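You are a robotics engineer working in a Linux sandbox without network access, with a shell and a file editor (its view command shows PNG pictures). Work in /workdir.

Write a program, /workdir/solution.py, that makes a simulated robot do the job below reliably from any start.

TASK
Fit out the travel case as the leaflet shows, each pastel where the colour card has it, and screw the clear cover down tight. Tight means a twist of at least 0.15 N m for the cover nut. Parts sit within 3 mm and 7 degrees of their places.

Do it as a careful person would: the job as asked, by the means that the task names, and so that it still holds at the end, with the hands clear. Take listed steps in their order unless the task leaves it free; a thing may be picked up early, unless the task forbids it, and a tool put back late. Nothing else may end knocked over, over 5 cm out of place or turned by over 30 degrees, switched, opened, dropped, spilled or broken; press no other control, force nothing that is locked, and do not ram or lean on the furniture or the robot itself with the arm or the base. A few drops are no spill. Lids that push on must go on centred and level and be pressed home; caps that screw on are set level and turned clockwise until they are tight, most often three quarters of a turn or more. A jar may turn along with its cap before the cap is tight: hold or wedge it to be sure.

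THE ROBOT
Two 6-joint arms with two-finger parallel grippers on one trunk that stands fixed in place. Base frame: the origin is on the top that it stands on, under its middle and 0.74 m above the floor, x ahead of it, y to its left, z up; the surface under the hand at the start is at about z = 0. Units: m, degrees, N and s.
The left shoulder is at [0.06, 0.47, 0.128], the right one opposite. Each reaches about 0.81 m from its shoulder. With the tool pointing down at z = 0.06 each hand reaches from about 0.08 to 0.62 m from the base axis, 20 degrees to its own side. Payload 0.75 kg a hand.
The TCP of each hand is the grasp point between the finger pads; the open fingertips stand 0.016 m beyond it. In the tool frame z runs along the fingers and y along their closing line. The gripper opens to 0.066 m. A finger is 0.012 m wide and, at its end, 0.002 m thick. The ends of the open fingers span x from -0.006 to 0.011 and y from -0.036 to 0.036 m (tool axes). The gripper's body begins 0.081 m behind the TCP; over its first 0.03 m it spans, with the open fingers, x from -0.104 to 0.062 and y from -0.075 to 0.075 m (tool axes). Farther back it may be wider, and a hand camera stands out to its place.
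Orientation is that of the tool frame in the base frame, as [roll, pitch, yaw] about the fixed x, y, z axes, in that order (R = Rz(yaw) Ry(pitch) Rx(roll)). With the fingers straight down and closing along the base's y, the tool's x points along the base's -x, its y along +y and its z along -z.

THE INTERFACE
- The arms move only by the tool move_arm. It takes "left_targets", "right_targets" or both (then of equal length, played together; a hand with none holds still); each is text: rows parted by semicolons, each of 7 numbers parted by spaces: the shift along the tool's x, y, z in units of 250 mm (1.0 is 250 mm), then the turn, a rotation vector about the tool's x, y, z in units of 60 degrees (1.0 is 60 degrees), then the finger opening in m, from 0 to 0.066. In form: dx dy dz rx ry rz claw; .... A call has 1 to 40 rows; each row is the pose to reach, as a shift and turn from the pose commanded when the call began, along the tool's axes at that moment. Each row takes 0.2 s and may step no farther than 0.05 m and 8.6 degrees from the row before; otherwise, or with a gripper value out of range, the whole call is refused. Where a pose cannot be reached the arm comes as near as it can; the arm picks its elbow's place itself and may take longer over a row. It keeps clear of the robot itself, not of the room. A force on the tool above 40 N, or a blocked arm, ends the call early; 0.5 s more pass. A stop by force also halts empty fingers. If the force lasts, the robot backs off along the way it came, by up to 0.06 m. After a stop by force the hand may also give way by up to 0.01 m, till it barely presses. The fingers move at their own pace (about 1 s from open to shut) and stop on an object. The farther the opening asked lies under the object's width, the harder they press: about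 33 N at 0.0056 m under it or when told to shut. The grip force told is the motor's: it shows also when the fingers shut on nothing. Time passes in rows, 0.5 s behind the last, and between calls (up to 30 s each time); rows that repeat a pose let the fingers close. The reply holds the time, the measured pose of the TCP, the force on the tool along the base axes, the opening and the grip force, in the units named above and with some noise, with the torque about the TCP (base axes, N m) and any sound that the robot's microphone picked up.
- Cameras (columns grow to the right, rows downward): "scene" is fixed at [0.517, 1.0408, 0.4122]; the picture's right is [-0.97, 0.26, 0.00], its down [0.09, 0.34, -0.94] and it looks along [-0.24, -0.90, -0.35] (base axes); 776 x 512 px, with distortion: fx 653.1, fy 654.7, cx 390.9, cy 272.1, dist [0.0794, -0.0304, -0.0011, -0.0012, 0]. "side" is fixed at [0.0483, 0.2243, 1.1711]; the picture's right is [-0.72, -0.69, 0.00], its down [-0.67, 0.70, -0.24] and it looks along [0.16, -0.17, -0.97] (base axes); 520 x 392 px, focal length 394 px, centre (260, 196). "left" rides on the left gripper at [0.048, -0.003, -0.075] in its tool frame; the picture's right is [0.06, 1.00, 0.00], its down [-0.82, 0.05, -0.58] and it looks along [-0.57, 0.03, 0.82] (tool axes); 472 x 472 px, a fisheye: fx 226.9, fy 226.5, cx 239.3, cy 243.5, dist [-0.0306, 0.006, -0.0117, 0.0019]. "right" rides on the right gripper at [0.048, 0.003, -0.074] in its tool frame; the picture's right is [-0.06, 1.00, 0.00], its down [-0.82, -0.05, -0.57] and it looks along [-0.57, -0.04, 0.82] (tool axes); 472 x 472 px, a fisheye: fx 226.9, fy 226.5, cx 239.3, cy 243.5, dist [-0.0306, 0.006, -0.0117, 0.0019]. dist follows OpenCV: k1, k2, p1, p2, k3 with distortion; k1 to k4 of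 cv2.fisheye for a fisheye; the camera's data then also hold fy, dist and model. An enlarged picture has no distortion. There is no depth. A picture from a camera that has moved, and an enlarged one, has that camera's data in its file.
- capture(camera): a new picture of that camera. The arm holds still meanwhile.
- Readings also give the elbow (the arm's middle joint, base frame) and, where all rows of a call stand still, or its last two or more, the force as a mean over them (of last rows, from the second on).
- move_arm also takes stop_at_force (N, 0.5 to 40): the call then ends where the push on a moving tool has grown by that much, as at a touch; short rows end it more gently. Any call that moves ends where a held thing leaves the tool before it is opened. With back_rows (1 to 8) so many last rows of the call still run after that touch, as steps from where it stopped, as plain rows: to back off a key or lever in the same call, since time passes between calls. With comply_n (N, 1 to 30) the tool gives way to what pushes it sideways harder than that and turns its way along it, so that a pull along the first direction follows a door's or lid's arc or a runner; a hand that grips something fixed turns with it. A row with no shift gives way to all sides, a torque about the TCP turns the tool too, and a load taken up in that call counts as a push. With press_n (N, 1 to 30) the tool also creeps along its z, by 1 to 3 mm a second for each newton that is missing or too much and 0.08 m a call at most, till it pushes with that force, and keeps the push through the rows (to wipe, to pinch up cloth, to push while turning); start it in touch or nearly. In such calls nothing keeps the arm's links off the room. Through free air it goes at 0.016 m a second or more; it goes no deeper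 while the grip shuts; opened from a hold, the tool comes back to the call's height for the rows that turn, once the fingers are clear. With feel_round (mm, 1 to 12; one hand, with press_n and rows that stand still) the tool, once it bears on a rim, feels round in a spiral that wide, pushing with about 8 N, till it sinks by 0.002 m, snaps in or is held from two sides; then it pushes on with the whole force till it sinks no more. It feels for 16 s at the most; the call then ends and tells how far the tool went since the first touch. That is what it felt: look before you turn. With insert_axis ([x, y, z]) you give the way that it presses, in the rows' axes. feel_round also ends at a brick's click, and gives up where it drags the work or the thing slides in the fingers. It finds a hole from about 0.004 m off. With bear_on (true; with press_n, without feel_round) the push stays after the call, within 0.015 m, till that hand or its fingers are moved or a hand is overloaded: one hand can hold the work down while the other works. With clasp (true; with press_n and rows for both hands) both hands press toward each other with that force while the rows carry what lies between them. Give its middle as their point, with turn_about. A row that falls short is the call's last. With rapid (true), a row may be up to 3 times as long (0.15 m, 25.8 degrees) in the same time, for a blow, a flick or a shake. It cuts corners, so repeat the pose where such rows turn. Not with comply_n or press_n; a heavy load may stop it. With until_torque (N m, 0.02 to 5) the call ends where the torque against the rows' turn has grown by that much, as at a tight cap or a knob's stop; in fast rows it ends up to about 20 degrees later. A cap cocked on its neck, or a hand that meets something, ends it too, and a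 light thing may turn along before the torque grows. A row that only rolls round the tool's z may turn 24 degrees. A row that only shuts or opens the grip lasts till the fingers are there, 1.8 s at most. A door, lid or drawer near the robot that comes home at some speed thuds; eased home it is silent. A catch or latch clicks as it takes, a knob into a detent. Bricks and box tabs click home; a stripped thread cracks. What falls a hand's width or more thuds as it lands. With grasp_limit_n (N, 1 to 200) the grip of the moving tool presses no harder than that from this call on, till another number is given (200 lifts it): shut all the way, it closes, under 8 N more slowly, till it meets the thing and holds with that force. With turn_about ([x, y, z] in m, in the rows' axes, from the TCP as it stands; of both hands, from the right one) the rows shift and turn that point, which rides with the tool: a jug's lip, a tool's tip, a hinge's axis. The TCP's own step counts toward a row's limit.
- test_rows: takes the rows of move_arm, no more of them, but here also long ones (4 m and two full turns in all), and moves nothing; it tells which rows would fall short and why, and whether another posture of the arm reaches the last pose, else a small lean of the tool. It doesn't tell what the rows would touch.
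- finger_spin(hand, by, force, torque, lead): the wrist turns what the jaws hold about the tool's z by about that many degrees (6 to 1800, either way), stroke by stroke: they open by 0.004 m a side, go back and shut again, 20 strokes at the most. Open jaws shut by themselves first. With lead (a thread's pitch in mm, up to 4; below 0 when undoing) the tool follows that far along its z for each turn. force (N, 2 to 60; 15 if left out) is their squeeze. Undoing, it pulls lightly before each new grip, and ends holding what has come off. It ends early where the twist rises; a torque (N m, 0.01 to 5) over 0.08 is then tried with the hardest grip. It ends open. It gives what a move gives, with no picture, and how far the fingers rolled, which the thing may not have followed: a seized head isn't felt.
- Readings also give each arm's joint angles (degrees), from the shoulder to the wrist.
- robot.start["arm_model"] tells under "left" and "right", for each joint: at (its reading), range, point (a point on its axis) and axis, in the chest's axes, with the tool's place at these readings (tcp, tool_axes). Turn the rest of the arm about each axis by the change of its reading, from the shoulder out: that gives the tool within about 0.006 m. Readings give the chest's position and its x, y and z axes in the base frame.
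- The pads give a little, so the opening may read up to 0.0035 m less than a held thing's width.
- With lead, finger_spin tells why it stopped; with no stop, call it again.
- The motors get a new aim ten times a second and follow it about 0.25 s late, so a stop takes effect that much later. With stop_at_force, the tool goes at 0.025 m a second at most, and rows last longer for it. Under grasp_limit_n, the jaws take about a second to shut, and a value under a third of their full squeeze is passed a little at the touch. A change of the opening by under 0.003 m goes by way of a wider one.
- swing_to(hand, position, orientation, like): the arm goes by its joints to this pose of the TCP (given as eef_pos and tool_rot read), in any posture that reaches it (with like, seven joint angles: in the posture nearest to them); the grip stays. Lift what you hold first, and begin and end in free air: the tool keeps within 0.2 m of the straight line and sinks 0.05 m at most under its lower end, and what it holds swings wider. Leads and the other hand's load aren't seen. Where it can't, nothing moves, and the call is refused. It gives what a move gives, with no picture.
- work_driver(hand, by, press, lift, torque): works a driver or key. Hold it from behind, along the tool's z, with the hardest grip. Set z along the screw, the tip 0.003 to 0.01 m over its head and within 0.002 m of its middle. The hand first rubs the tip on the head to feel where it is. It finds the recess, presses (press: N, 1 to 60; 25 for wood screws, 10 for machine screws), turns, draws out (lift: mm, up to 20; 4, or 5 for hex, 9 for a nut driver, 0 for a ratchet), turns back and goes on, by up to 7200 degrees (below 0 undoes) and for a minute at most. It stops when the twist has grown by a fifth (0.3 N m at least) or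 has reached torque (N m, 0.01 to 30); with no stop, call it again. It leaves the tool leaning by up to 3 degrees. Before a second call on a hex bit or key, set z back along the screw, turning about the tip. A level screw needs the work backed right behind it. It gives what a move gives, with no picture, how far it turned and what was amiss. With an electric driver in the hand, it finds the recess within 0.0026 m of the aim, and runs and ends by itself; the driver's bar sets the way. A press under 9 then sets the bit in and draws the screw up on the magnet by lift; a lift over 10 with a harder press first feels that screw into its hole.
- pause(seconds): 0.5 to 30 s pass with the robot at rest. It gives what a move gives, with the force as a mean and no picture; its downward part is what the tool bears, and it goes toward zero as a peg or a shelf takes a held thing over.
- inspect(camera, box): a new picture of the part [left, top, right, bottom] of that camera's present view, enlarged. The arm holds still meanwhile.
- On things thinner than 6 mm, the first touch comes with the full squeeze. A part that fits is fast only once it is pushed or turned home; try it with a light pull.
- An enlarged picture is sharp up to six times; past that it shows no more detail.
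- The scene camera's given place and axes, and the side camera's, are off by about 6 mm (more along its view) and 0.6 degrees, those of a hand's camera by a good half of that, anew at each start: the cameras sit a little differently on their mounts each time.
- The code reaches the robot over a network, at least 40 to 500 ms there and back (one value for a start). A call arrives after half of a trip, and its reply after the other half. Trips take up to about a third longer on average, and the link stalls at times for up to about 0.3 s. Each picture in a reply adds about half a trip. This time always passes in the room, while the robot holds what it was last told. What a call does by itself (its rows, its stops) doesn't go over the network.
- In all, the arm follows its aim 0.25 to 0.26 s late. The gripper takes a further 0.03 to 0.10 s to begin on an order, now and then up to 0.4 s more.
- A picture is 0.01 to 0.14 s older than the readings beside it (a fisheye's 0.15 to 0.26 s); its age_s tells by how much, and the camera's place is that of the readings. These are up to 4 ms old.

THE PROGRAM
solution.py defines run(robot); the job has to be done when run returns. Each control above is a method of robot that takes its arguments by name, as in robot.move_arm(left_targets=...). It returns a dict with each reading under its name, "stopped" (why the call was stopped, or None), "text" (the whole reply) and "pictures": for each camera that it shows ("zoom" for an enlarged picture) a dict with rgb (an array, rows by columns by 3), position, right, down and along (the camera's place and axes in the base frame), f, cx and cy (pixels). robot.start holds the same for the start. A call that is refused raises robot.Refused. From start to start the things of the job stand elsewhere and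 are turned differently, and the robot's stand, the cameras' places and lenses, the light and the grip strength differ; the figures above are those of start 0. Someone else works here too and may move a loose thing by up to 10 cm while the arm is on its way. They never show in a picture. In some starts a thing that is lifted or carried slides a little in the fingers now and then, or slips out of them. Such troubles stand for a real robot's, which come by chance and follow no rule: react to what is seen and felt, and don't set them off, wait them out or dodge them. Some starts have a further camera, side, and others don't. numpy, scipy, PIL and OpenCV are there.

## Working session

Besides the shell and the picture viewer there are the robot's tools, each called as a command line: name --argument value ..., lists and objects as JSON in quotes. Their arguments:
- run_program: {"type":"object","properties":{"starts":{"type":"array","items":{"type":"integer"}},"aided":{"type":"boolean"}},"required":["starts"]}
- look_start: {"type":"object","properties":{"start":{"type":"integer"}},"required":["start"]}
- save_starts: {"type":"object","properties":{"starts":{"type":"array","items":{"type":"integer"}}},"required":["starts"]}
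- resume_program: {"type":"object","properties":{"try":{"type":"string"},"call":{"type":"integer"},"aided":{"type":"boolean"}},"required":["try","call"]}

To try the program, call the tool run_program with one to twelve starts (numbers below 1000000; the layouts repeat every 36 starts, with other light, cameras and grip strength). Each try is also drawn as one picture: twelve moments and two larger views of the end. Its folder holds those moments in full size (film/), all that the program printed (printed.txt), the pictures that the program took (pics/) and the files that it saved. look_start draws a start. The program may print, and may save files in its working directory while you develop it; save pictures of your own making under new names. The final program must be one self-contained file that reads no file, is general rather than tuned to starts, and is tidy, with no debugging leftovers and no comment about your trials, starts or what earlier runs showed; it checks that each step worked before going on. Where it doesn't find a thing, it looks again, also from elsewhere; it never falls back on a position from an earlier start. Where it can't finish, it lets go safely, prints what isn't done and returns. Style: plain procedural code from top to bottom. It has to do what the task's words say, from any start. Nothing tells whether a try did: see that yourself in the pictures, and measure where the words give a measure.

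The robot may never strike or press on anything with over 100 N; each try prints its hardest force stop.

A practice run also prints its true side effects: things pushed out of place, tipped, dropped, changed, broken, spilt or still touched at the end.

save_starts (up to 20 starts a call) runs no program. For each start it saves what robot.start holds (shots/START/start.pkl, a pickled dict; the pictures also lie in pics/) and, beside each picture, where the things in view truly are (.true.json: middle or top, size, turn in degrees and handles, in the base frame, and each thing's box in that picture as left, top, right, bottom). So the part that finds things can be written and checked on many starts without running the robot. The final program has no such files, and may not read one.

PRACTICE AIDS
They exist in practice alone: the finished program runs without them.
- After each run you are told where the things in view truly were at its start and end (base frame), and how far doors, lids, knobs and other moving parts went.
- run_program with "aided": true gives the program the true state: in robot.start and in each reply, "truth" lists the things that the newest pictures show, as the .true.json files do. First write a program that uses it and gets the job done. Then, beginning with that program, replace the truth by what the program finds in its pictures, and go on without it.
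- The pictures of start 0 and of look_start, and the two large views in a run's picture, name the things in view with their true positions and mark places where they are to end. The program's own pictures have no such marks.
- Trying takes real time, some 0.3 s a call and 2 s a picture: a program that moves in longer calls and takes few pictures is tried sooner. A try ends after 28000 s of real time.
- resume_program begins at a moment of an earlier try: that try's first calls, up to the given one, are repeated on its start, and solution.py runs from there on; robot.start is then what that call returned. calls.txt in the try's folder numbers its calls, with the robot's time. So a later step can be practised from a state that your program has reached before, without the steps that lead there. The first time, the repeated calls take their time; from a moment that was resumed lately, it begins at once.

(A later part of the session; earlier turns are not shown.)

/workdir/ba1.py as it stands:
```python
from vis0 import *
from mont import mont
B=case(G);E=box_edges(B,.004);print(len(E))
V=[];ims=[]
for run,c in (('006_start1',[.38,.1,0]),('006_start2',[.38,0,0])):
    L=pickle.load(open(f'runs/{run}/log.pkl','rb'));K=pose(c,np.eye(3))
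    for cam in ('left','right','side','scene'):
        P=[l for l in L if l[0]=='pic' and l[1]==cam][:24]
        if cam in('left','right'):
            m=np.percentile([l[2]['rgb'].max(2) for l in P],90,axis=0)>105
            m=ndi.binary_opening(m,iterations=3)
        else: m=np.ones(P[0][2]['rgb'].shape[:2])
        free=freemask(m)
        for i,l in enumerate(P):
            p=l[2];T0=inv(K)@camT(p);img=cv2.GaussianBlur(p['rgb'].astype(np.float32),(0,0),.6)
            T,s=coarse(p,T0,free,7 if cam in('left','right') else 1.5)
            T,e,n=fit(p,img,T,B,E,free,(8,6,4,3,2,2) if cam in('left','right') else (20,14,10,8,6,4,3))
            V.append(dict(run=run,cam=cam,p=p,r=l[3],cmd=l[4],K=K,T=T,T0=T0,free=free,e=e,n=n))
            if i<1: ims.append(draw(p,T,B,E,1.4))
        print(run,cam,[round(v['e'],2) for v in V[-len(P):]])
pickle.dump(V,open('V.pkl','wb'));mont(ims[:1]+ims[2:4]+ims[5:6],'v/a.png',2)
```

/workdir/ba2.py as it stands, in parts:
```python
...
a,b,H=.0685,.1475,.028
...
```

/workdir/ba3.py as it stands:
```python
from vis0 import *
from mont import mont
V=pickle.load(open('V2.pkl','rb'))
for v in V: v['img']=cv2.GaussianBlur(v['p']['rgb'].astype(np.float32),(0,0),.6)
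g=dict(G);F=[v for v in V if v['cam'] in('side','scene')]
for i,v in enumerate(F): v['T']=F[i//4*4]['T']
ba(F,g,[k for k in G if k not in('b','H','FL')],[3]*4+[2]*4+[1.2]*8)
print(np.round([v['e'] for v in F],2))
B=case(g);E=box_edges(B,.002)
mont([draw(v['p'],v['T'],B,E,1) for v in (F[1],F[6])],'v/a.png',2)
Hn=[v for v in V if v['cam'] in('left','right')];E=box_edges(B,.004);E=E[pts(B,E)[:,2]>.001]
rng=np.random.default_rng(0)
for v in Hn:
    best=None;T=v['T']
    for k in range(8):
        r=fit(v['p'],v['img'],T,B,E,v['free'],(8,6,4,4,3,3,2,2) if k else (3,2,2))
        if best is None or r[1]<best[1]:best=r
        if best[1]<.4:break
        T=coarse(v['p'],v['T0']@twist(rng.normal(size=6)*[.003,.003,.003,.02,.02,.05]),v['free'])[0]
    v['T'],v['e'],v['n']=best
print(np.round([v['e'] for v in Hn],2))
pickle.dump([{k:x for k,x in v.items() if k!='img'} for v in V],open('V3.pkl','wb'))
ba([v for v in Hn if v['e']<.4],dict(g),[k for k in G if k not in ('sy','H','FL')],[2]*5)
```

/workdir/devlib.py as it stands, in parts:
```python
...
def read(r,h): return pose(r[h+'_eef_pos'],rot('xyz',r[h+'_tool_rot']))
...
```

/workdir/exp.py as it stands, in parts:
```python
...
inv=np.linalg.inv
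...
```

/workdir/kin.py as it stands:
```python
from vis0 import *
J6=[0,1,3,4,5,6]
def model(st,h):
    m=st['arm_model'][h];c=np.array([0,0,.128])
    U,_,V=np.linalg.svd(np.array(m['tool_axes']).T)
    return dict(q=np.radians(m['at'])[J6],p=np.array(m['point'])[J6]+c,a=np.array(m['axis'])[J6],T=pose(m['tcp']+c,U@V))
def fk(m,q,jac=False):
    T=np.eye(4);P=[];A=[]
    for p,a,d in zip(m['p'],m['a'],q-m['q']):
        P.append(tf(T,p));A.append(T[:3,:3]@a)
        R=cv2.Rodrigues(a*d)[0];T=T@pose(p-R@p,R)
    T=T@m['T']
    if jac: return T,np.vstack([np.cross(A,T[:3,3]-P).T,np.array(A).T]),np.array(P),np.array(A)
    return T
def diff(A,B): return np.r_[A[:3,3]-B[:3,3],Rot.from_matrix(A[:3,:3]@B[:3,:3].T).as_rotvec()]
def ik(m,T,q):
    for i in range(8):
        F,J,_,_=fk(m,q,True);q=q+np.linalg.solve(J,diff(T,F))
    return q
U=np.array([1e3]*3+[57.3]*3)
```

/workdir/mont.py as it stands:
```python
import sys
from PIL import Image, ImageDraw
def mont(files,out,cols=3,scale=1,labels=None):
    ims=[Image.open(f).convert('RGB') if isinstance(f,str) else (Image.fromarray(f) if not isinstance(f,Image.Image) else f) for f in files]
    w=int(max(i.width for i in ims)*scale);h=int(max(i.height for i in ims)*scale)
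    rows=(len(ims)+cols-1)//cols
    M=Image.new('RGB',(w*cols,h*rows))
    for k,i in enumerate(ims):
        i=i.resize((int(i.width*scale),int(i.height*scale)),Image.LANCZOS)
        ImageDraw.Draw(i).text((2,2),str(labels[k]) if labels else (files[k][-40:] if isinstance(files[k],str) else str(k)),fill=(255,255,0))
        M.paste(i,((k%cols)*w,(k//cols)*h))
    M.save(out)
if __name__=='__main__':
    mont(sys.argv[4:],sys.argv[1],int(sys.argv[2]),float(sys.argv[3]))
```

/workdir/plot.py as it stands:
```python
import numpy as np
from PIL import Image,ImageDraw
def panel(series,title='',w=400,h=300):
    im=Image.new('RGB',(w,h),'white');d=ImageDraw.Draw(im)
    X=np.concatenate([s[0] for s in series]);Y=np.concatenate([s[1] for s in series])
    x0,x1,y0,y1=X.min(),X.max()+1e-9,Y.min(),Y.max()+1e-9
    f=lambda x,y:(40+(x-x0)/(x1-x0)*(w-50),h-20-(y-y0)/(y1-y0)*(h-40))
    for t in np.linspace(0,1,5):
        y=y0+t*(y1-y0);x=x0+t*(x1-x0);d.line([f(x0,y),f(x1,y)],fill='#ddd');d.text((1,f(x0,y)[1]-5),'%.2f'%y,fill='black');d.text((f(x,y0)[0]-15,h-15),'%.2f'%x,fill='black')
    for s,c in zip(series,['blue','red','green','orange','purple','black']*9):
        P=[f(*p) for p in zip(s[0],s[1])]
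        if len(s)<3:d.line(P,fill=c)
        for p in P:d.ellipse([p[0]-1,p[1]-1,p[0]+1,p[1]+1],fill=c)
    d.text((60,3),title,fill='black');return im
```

View /workdir/v/a.png

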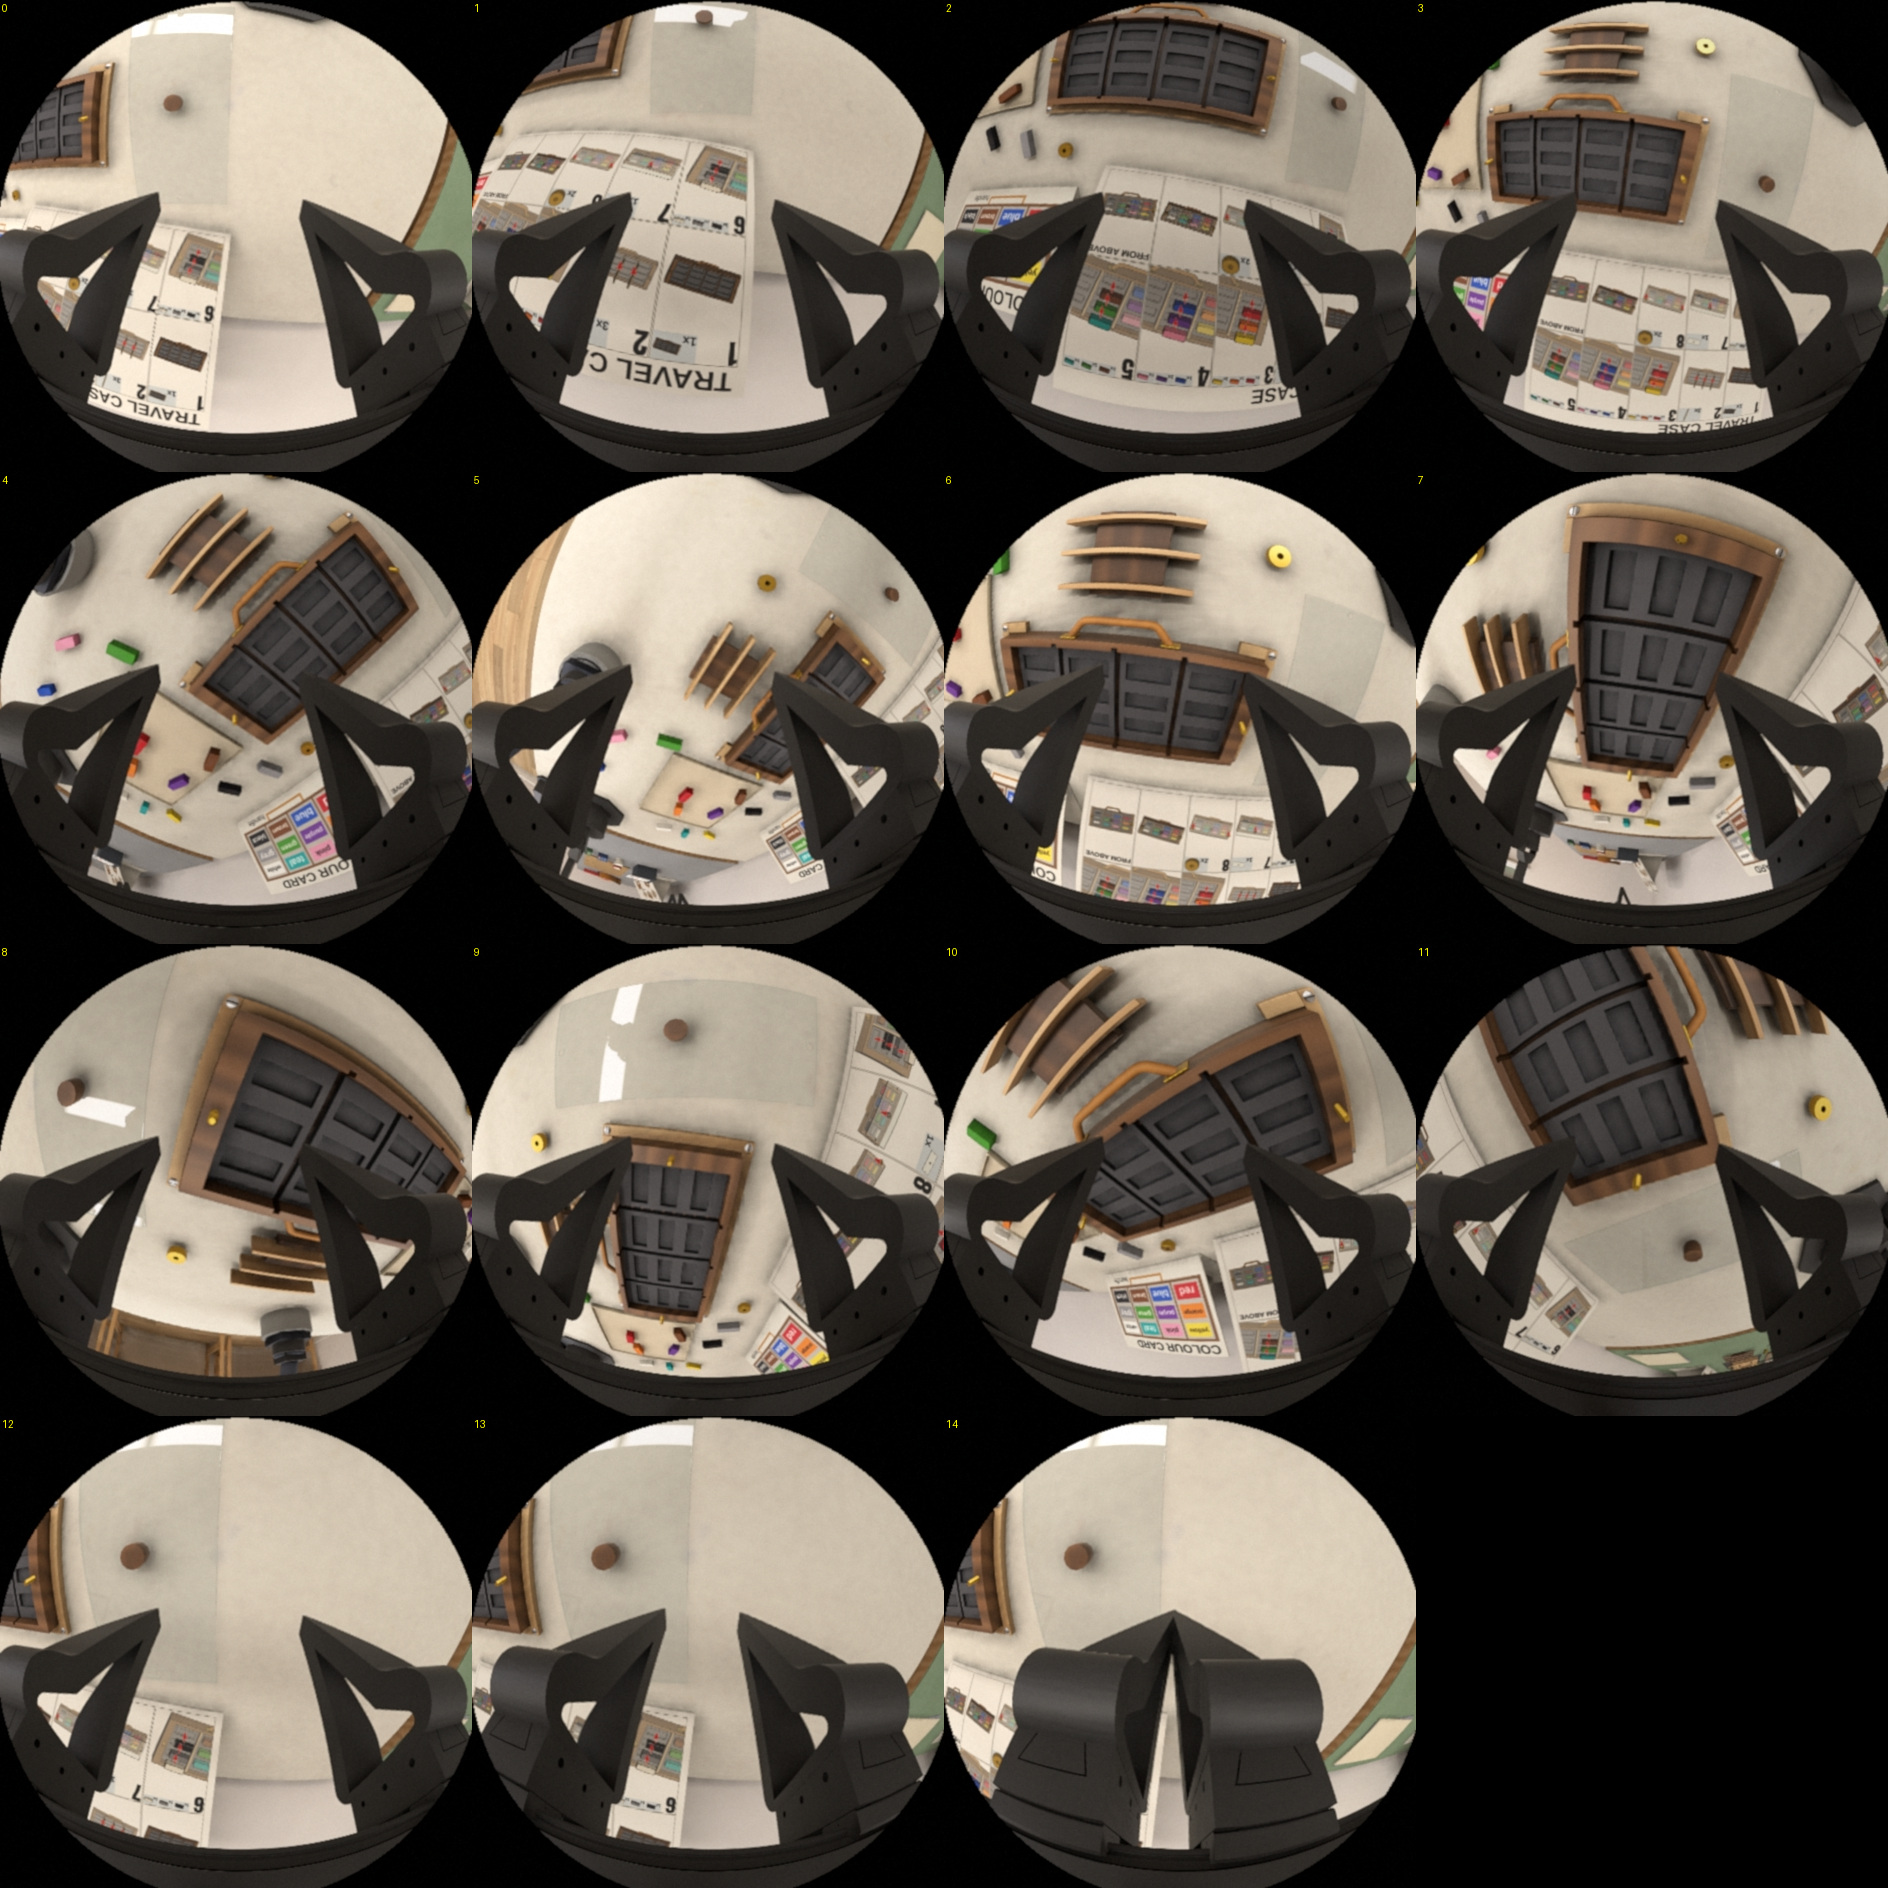

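```bash
cd /workdir && cat > /tmp/a.py <<'E'
import pickle,sys
sys.path.insert(0,'/workdir')
from mont import mont
I=[]
for s in (8,15,18,31,34):
    L=pickle.load(open(f'runs/011_start{s}/log.pkl','rb'))
    P=[l[2]['rgb'][:330] for l in L if l[0]=='pic' and l[1]=='right'];Q=[l[2]['rgb'][:330] for l in L if l[0]=='pic' and l[1]=='left']
    I+=[P[0],P[3],P[9],Q[0]]
mont(I,'v/a.png',4,1)
E
python3 /tmp/a.py
```

```text
(no output)
```

View /workdir/v/a.png

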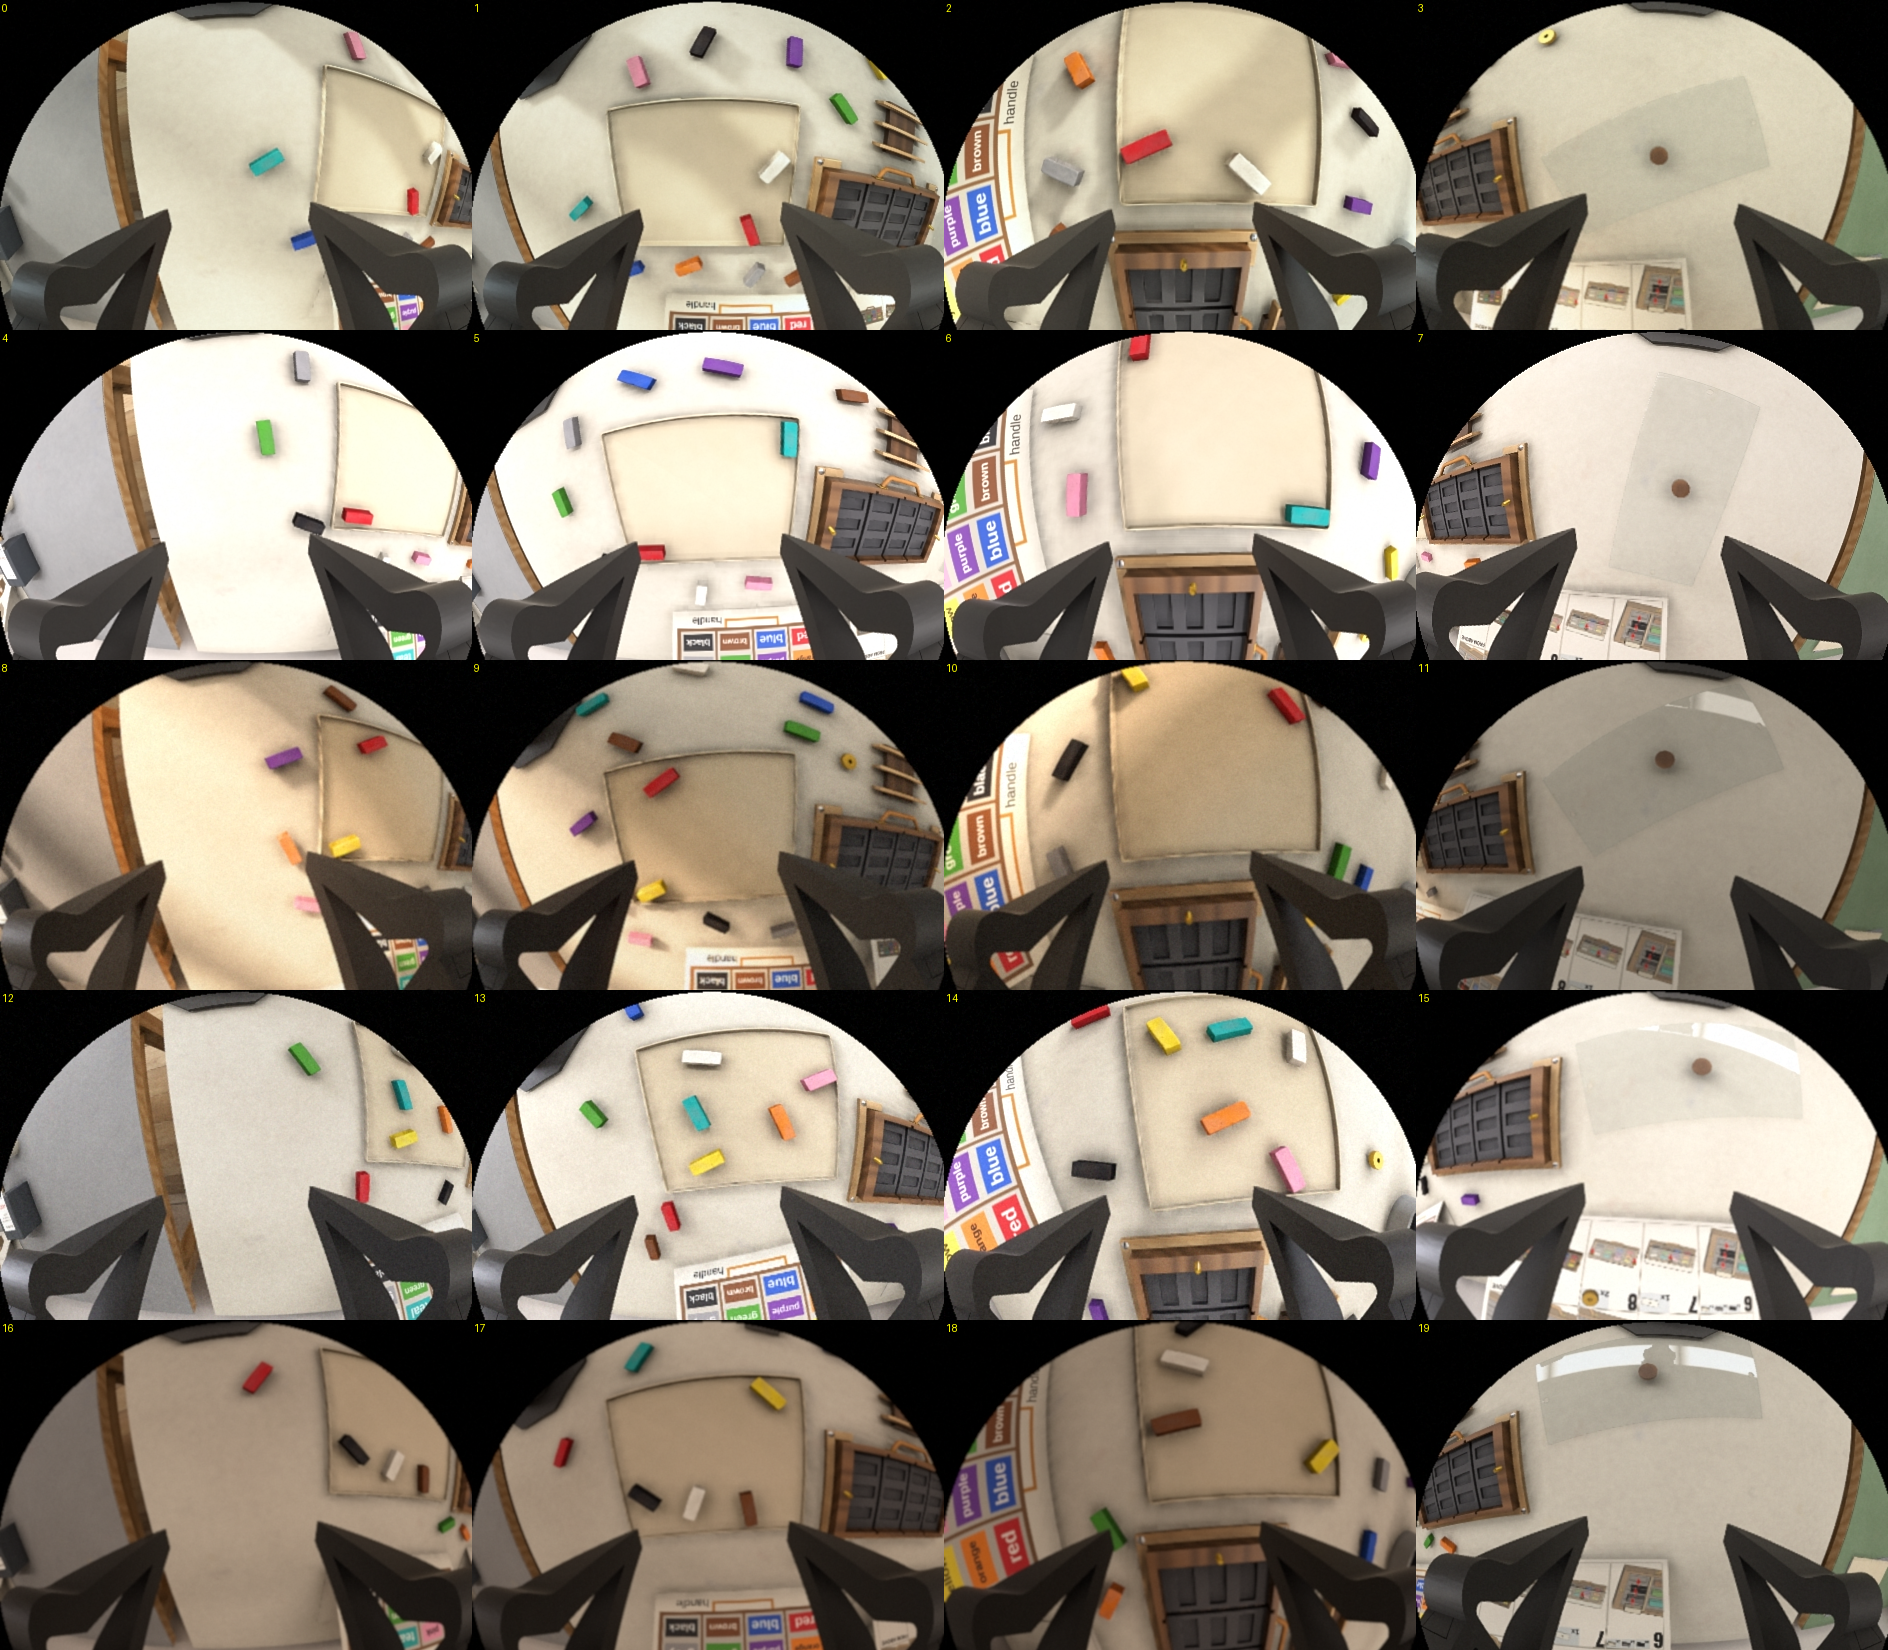

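```bash
cd /workdir && ls runs/*/ | head -120 | tr '\n' ' '; mkdir -p src old; mv ba1.py ba2.py ba3.py err.py stats.py V.pkl V2.pkl old/
cat > src/00_head.py <<'E'
"""Fit out the travel case: three dividers, twelve pastels, the clear cover and its two nuts.

The hand cameras find everything by fitting the edges of known shapes. Each arm is calibrated against the case, and
each part is lined up with its place in a picture that shows both. Lengths are in m, poses are 4 x 4 matrices.
"""
import itertools

import cv2
import numpy as np
from numpy.linalg import inv, norm
from scipy import ndimage
from scipy.optimize import least_squares, linear_sum_assignment, minimize
from scipy.spatial.transform import Rotation

MM = 0.001
DEG = np.pi / 180
E
cat > src/10_geometry.py <<'E'
# ---------------------------------------------------------------- geometry

def shift(x=0.0, y=0.0, z=0.0):
    pose = np.eye(4)
    pose[:3, 3] = x, y, z
    return pose


def turn(axis, angle):
    """A turn about the x, y or z axis, in radians."""
    i, j = {"x": (1, 2), "y": (2, 0), "z": (0, 1)}[axis]
    pose = np.eye(4)
    pose[i, i] = pose[j, j] = np.cos(angle)
    pose[j, i] = np.sin(angle)
    pose[i, j] = -pose[j, i]
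    return pose


def flat(x, y, z=0.0, yaw=0.0):
    return shift(x, y, z) @ turn("z", yaw)


def down(x, y, z, yaw=0.0, lean=0.0):
    """A tool pose with the fingers down. The camera looks toward yaw, and lean tips the fingers that way too."""
    return flat(x, y, z, yaw) @ turn("y", np.pi - lean)


def twist(six):
    pose = shift(*six[:3])
    pose[:3, :3] = cv2.Rodrigues(np.array(six[3:6], float))[0]
    return pose


def untwist(pose):
    return np.r_[pose[:3, 3], Rotation.from_matrix(pose[:3, :3]).as_rotvec()]


def apply(pose, points):
    return np.asarray(points) @ pose[:3, :3].T + pose[:3, 3]


def yaw_of(pose):
    return np.arctan2(pose[1, 0], pose[0, 0])


def wrap(angle, period=2 * np.pi):
    return (angle + period / 2) % period - period / 2


def apart(a, b):
    """The level distance between two poses."""
    return norm(a[:2, 3] - b[:2, 3])


def spread(millimetres, degrees):
    """How uncertain a pose is along and about its three axes."""
    return np.r_[np.ones(3) * millimetres * MM, np.ones(3) * degrees * DEG]
E
cat > /tmp/a.py <<'E'
import pickle,sys,glob
sys.path.insert(0,'/workdir')
exec(open('src/00_head.py').read());exec(open('src/10_geometry.py').read())
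np.set_printoptions(precision=2,suppress=True,linewidth=200)
A=[]
for s in range(36):
    st=pickle.load(open(f'shots/{s}/start.pkl','rb'))
    for h in('left','right'):
        m=st['arm_model'][h];p=np.array(m['point']);A.append([*abs(p[1]+st['chest position']),norm(p[3]-p[1]),norm(p[5]-p[3]),norm(p[5]-m['tcp']),*(np.array(m['tcp'])+st['chest position']-st[h+'_eef_pos'])])
print(np.mean(A,0)*1e3,np.std(A,0)*1e3)
for f in sorted(glob.glob('runs/*/*.pkl')):
    L=pickle.load(open(f,'rb'));print(f,len(L),type(L), sum(1 for l in L if l[0]=='move') if isinstance(L,list) else '')
E
python3 /tmp/a.py
```

```text
runs/002_start1/: pics  runs/004_start2/: calls.txt film film.png pics printed.txt solution.py  runs/005_start0/: calls.txt film film.png pics printed.txt solution.py  runs/006_start1/: calls.txt film film.png log.pkl pics printed.txt solution.py  runs/006_start2/: calls.txt film film.png log.pkl pics printed.txt solution.py  runs/007_start1/: calls.txt film film.png out.pkl pics printed.txt solution.py  runs/008_start1/: calls.txt film film.png o.txt pics printed.txt solution.py  runs/009_start3/: calls.txt film film.png o.txt pics printed.txt solution.py  runs/010_start3/: calls.txt film film.png out.pkl pics printed.txt solution.py  runs/011_start15/: calls.txt film film.png log.pkl pics printed.txt solution.py  runs/011_start18/: calls.txt film film.png log.pkl pics printed.txt solution.py  runs/011_start31/: calls.txt film film.png log.pkl pics printed.txt solution.py  runs/011_start34/: calls.txt film film.png log.pkl pics printed.txt solution.py  runs/011_start8/: calls.txt film film.png log.pkl pics printed.txt solution.py  runs/011_start9/: calls.txt [ 60.02 470.   127.98 305.88 300.   199.74   0.02   0.06  -0.03] [0.13 0.12 0.11 0.03 0.04 0.03 0.17 0.16 0.15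]
runs/006_start1/log.pkl 129 <class 'list'> 60
runs/006_start2/log.pkl 129 <class 'list'> 60
runs/007_start1/out.pkl 5 <class 'dict'> 
runs/010_start3/out.pkl 5 <class 'dict'> 
runs/011_start15/log.pkl 75 <class 'list'> 38
runs/011_start18/log.pkl 75 <class 'list'> 38
runs/011_start31/log.pkl 75 <class 'list'> 38
runs/011_start34/log.pkl 75 <class 'list'> 38
runs/011_start8/log.pkl 75 <class 'list'> 38
runs/011_start9/log.pkl 75 <class 'list'> 38
```

```bash
cd /workdir && cat > src/20_arm.py <<'E'
# ---------------------------------------------------------------- the arm as a model
# Joints, in radians: waist, shoulder (from upright), elbow, forearm roll, wrist pitch, tool roll.

UPPER_ARM, FOREARM, HAND = 0.3059, 0.3, 0.19975


def tool_pose(arm, q):
    return (shift(*arm["shoulder"]) @ turn("z", q[0]) @ turn("y", q[1]) @ shift(z=UPPER_ARM) @ turn("y", q[2])
            @ shift(z=FOREARM) @ turn("z", q[3]) @ turn("y", q[4]) @ turn("z", q[5]) @ shift(z=HAND))


def joints(arm, pose):
    x, y, z = pose[:3, 3] - HAND * pose[:3, 2] - arm["shoulder"]
    elbow = np.arccos(np.clip((x * x + y * y + z * z - UPPER_ARM ** 2 - FOREARM ** 2) / (2 * UPPER_ARM * FOREARM), -1, 1))
    waist = np.arctan2(y, x)
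    shoulder = np.arctan2(np.hypot(x, y), z) - np.arctan2(FOREARM * np.sin(elbow), UPPER_ARM + FOREARM * np.cos(elbow))
    wrist = turn("y", -shoulder - elbow) @ turn("z", -waist) @ pose
    return np.array([waist, shoulder, elbow, np.arctan2(wrist[1, 2], wrist[0, 2]),
                     np.arccos(np.clip(wrist[2, 2], -1, 1)), np.arctan2(wrist[2, 1], -wrist[2, 0])])


def loads(q):
    """The weight on each joint, as a share of that with the arm stretched out."""
    upper, fore, hand = np.sin([q[1], q[1] + q[2], q[1] + q[2] + q[4]])
    return np.array([0, 0.55 * upper + 0.38 * fore + 0.07 * hand, 0.85 * fore + 0.15 * hand, 0, hand, 0])
E
cat > /tmp/a.py <<'E'
import pickle,sys,glob
sys.path.insert(0,'/workdir')
for f in sorted(glob.glob('src/*.py')):exec(open(f).read())
from plot import panel;from mont import mont
np.set_printoptions(precision=2,suppress=True,linewidth=200)
arms={'left':dict(shoulder=np.array([.06,.47,.128])),'right':dict(shoulder=np.array([.06,-.47,.128]))}
from devlib import read
D=[]
for k,f in enumerate(sorted(glob.glob('runs/*/log.pkl'))):
    L=pickle.load(open(f,'rb'));prev={}
    for l in L:
        if l[0] in('move','swing'):
            h=l[1];qc=joints(arms[h],l[2]);q=joints(arms[h],read(l[3],h))
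            if h in prev and l[0]=='move':
                Tp=l[2]@twist(untwist(inv(l[2])@prev[h])*.15)
                D.append([k,*wrap(q-qc)/DEG,*wrap(qc-joints(arms[h],Tp))/DEG,*loads(q)])
            prev[h]=l[2]
    print(q/DEG,l[3][h+'_joint angles'] if l[0]=='move' else '')
D=np.array(D);P=[]
for j in range(6):
    x=D[:,13+j] if j in(1,2,4) else D[:,0]+np.random.rand(len(D))*.5
    P.append(panel([(x[m],np.clip(D[m,1+j],-3,3),0) for m in(D[:,7+j]>.5,D[:,7+j]<-.5)],'q%d'%(j+1),600,400))
mont(P,'v/a.png',3)
E
python3 /tmp/a.py
```

```text
[-11.03  -8.34 114.23   0.03  75.03 -11.03] 
[-10.49  -7.64 114.05  -0.19  74.57 -10.44] 
[-6.17 -4.21 97.5  -0.09 87.4  -6.96] [-6.2, -15.4, 0.0, 108.7, -0.1, 87.4, -7.0]
[-6.14 -4.43 98.7  -0.09 87.53 -5.93] [-6.2, -15.7, 0.0, 109.9, -0.1, 87.6, -6.0]
[-6.62 -3.94 97.97  0.07 88.   -6.42] [-6.6, -15.1, 0.0, 109.2, 0.0, 88.1, -6.4]
[-6.27 -4.42 98.58  0.01 87.66 -6.17] [-6.3, -15.7, 0.0, 109.8, 0.0, 87.7, -6.2]
[-6.13 -4.2  97.68 -0.03 87.63 -6.83] [-6.2, -15.4, 0.0, 108.9, 0.0, 87.7, -6.9]
[-6.18 -4.3  97.77 -0.11 87.53 -6.38] [-6.2, -15.5, 0.0, 108.9, -0.1, 87.6, -6.5]
```

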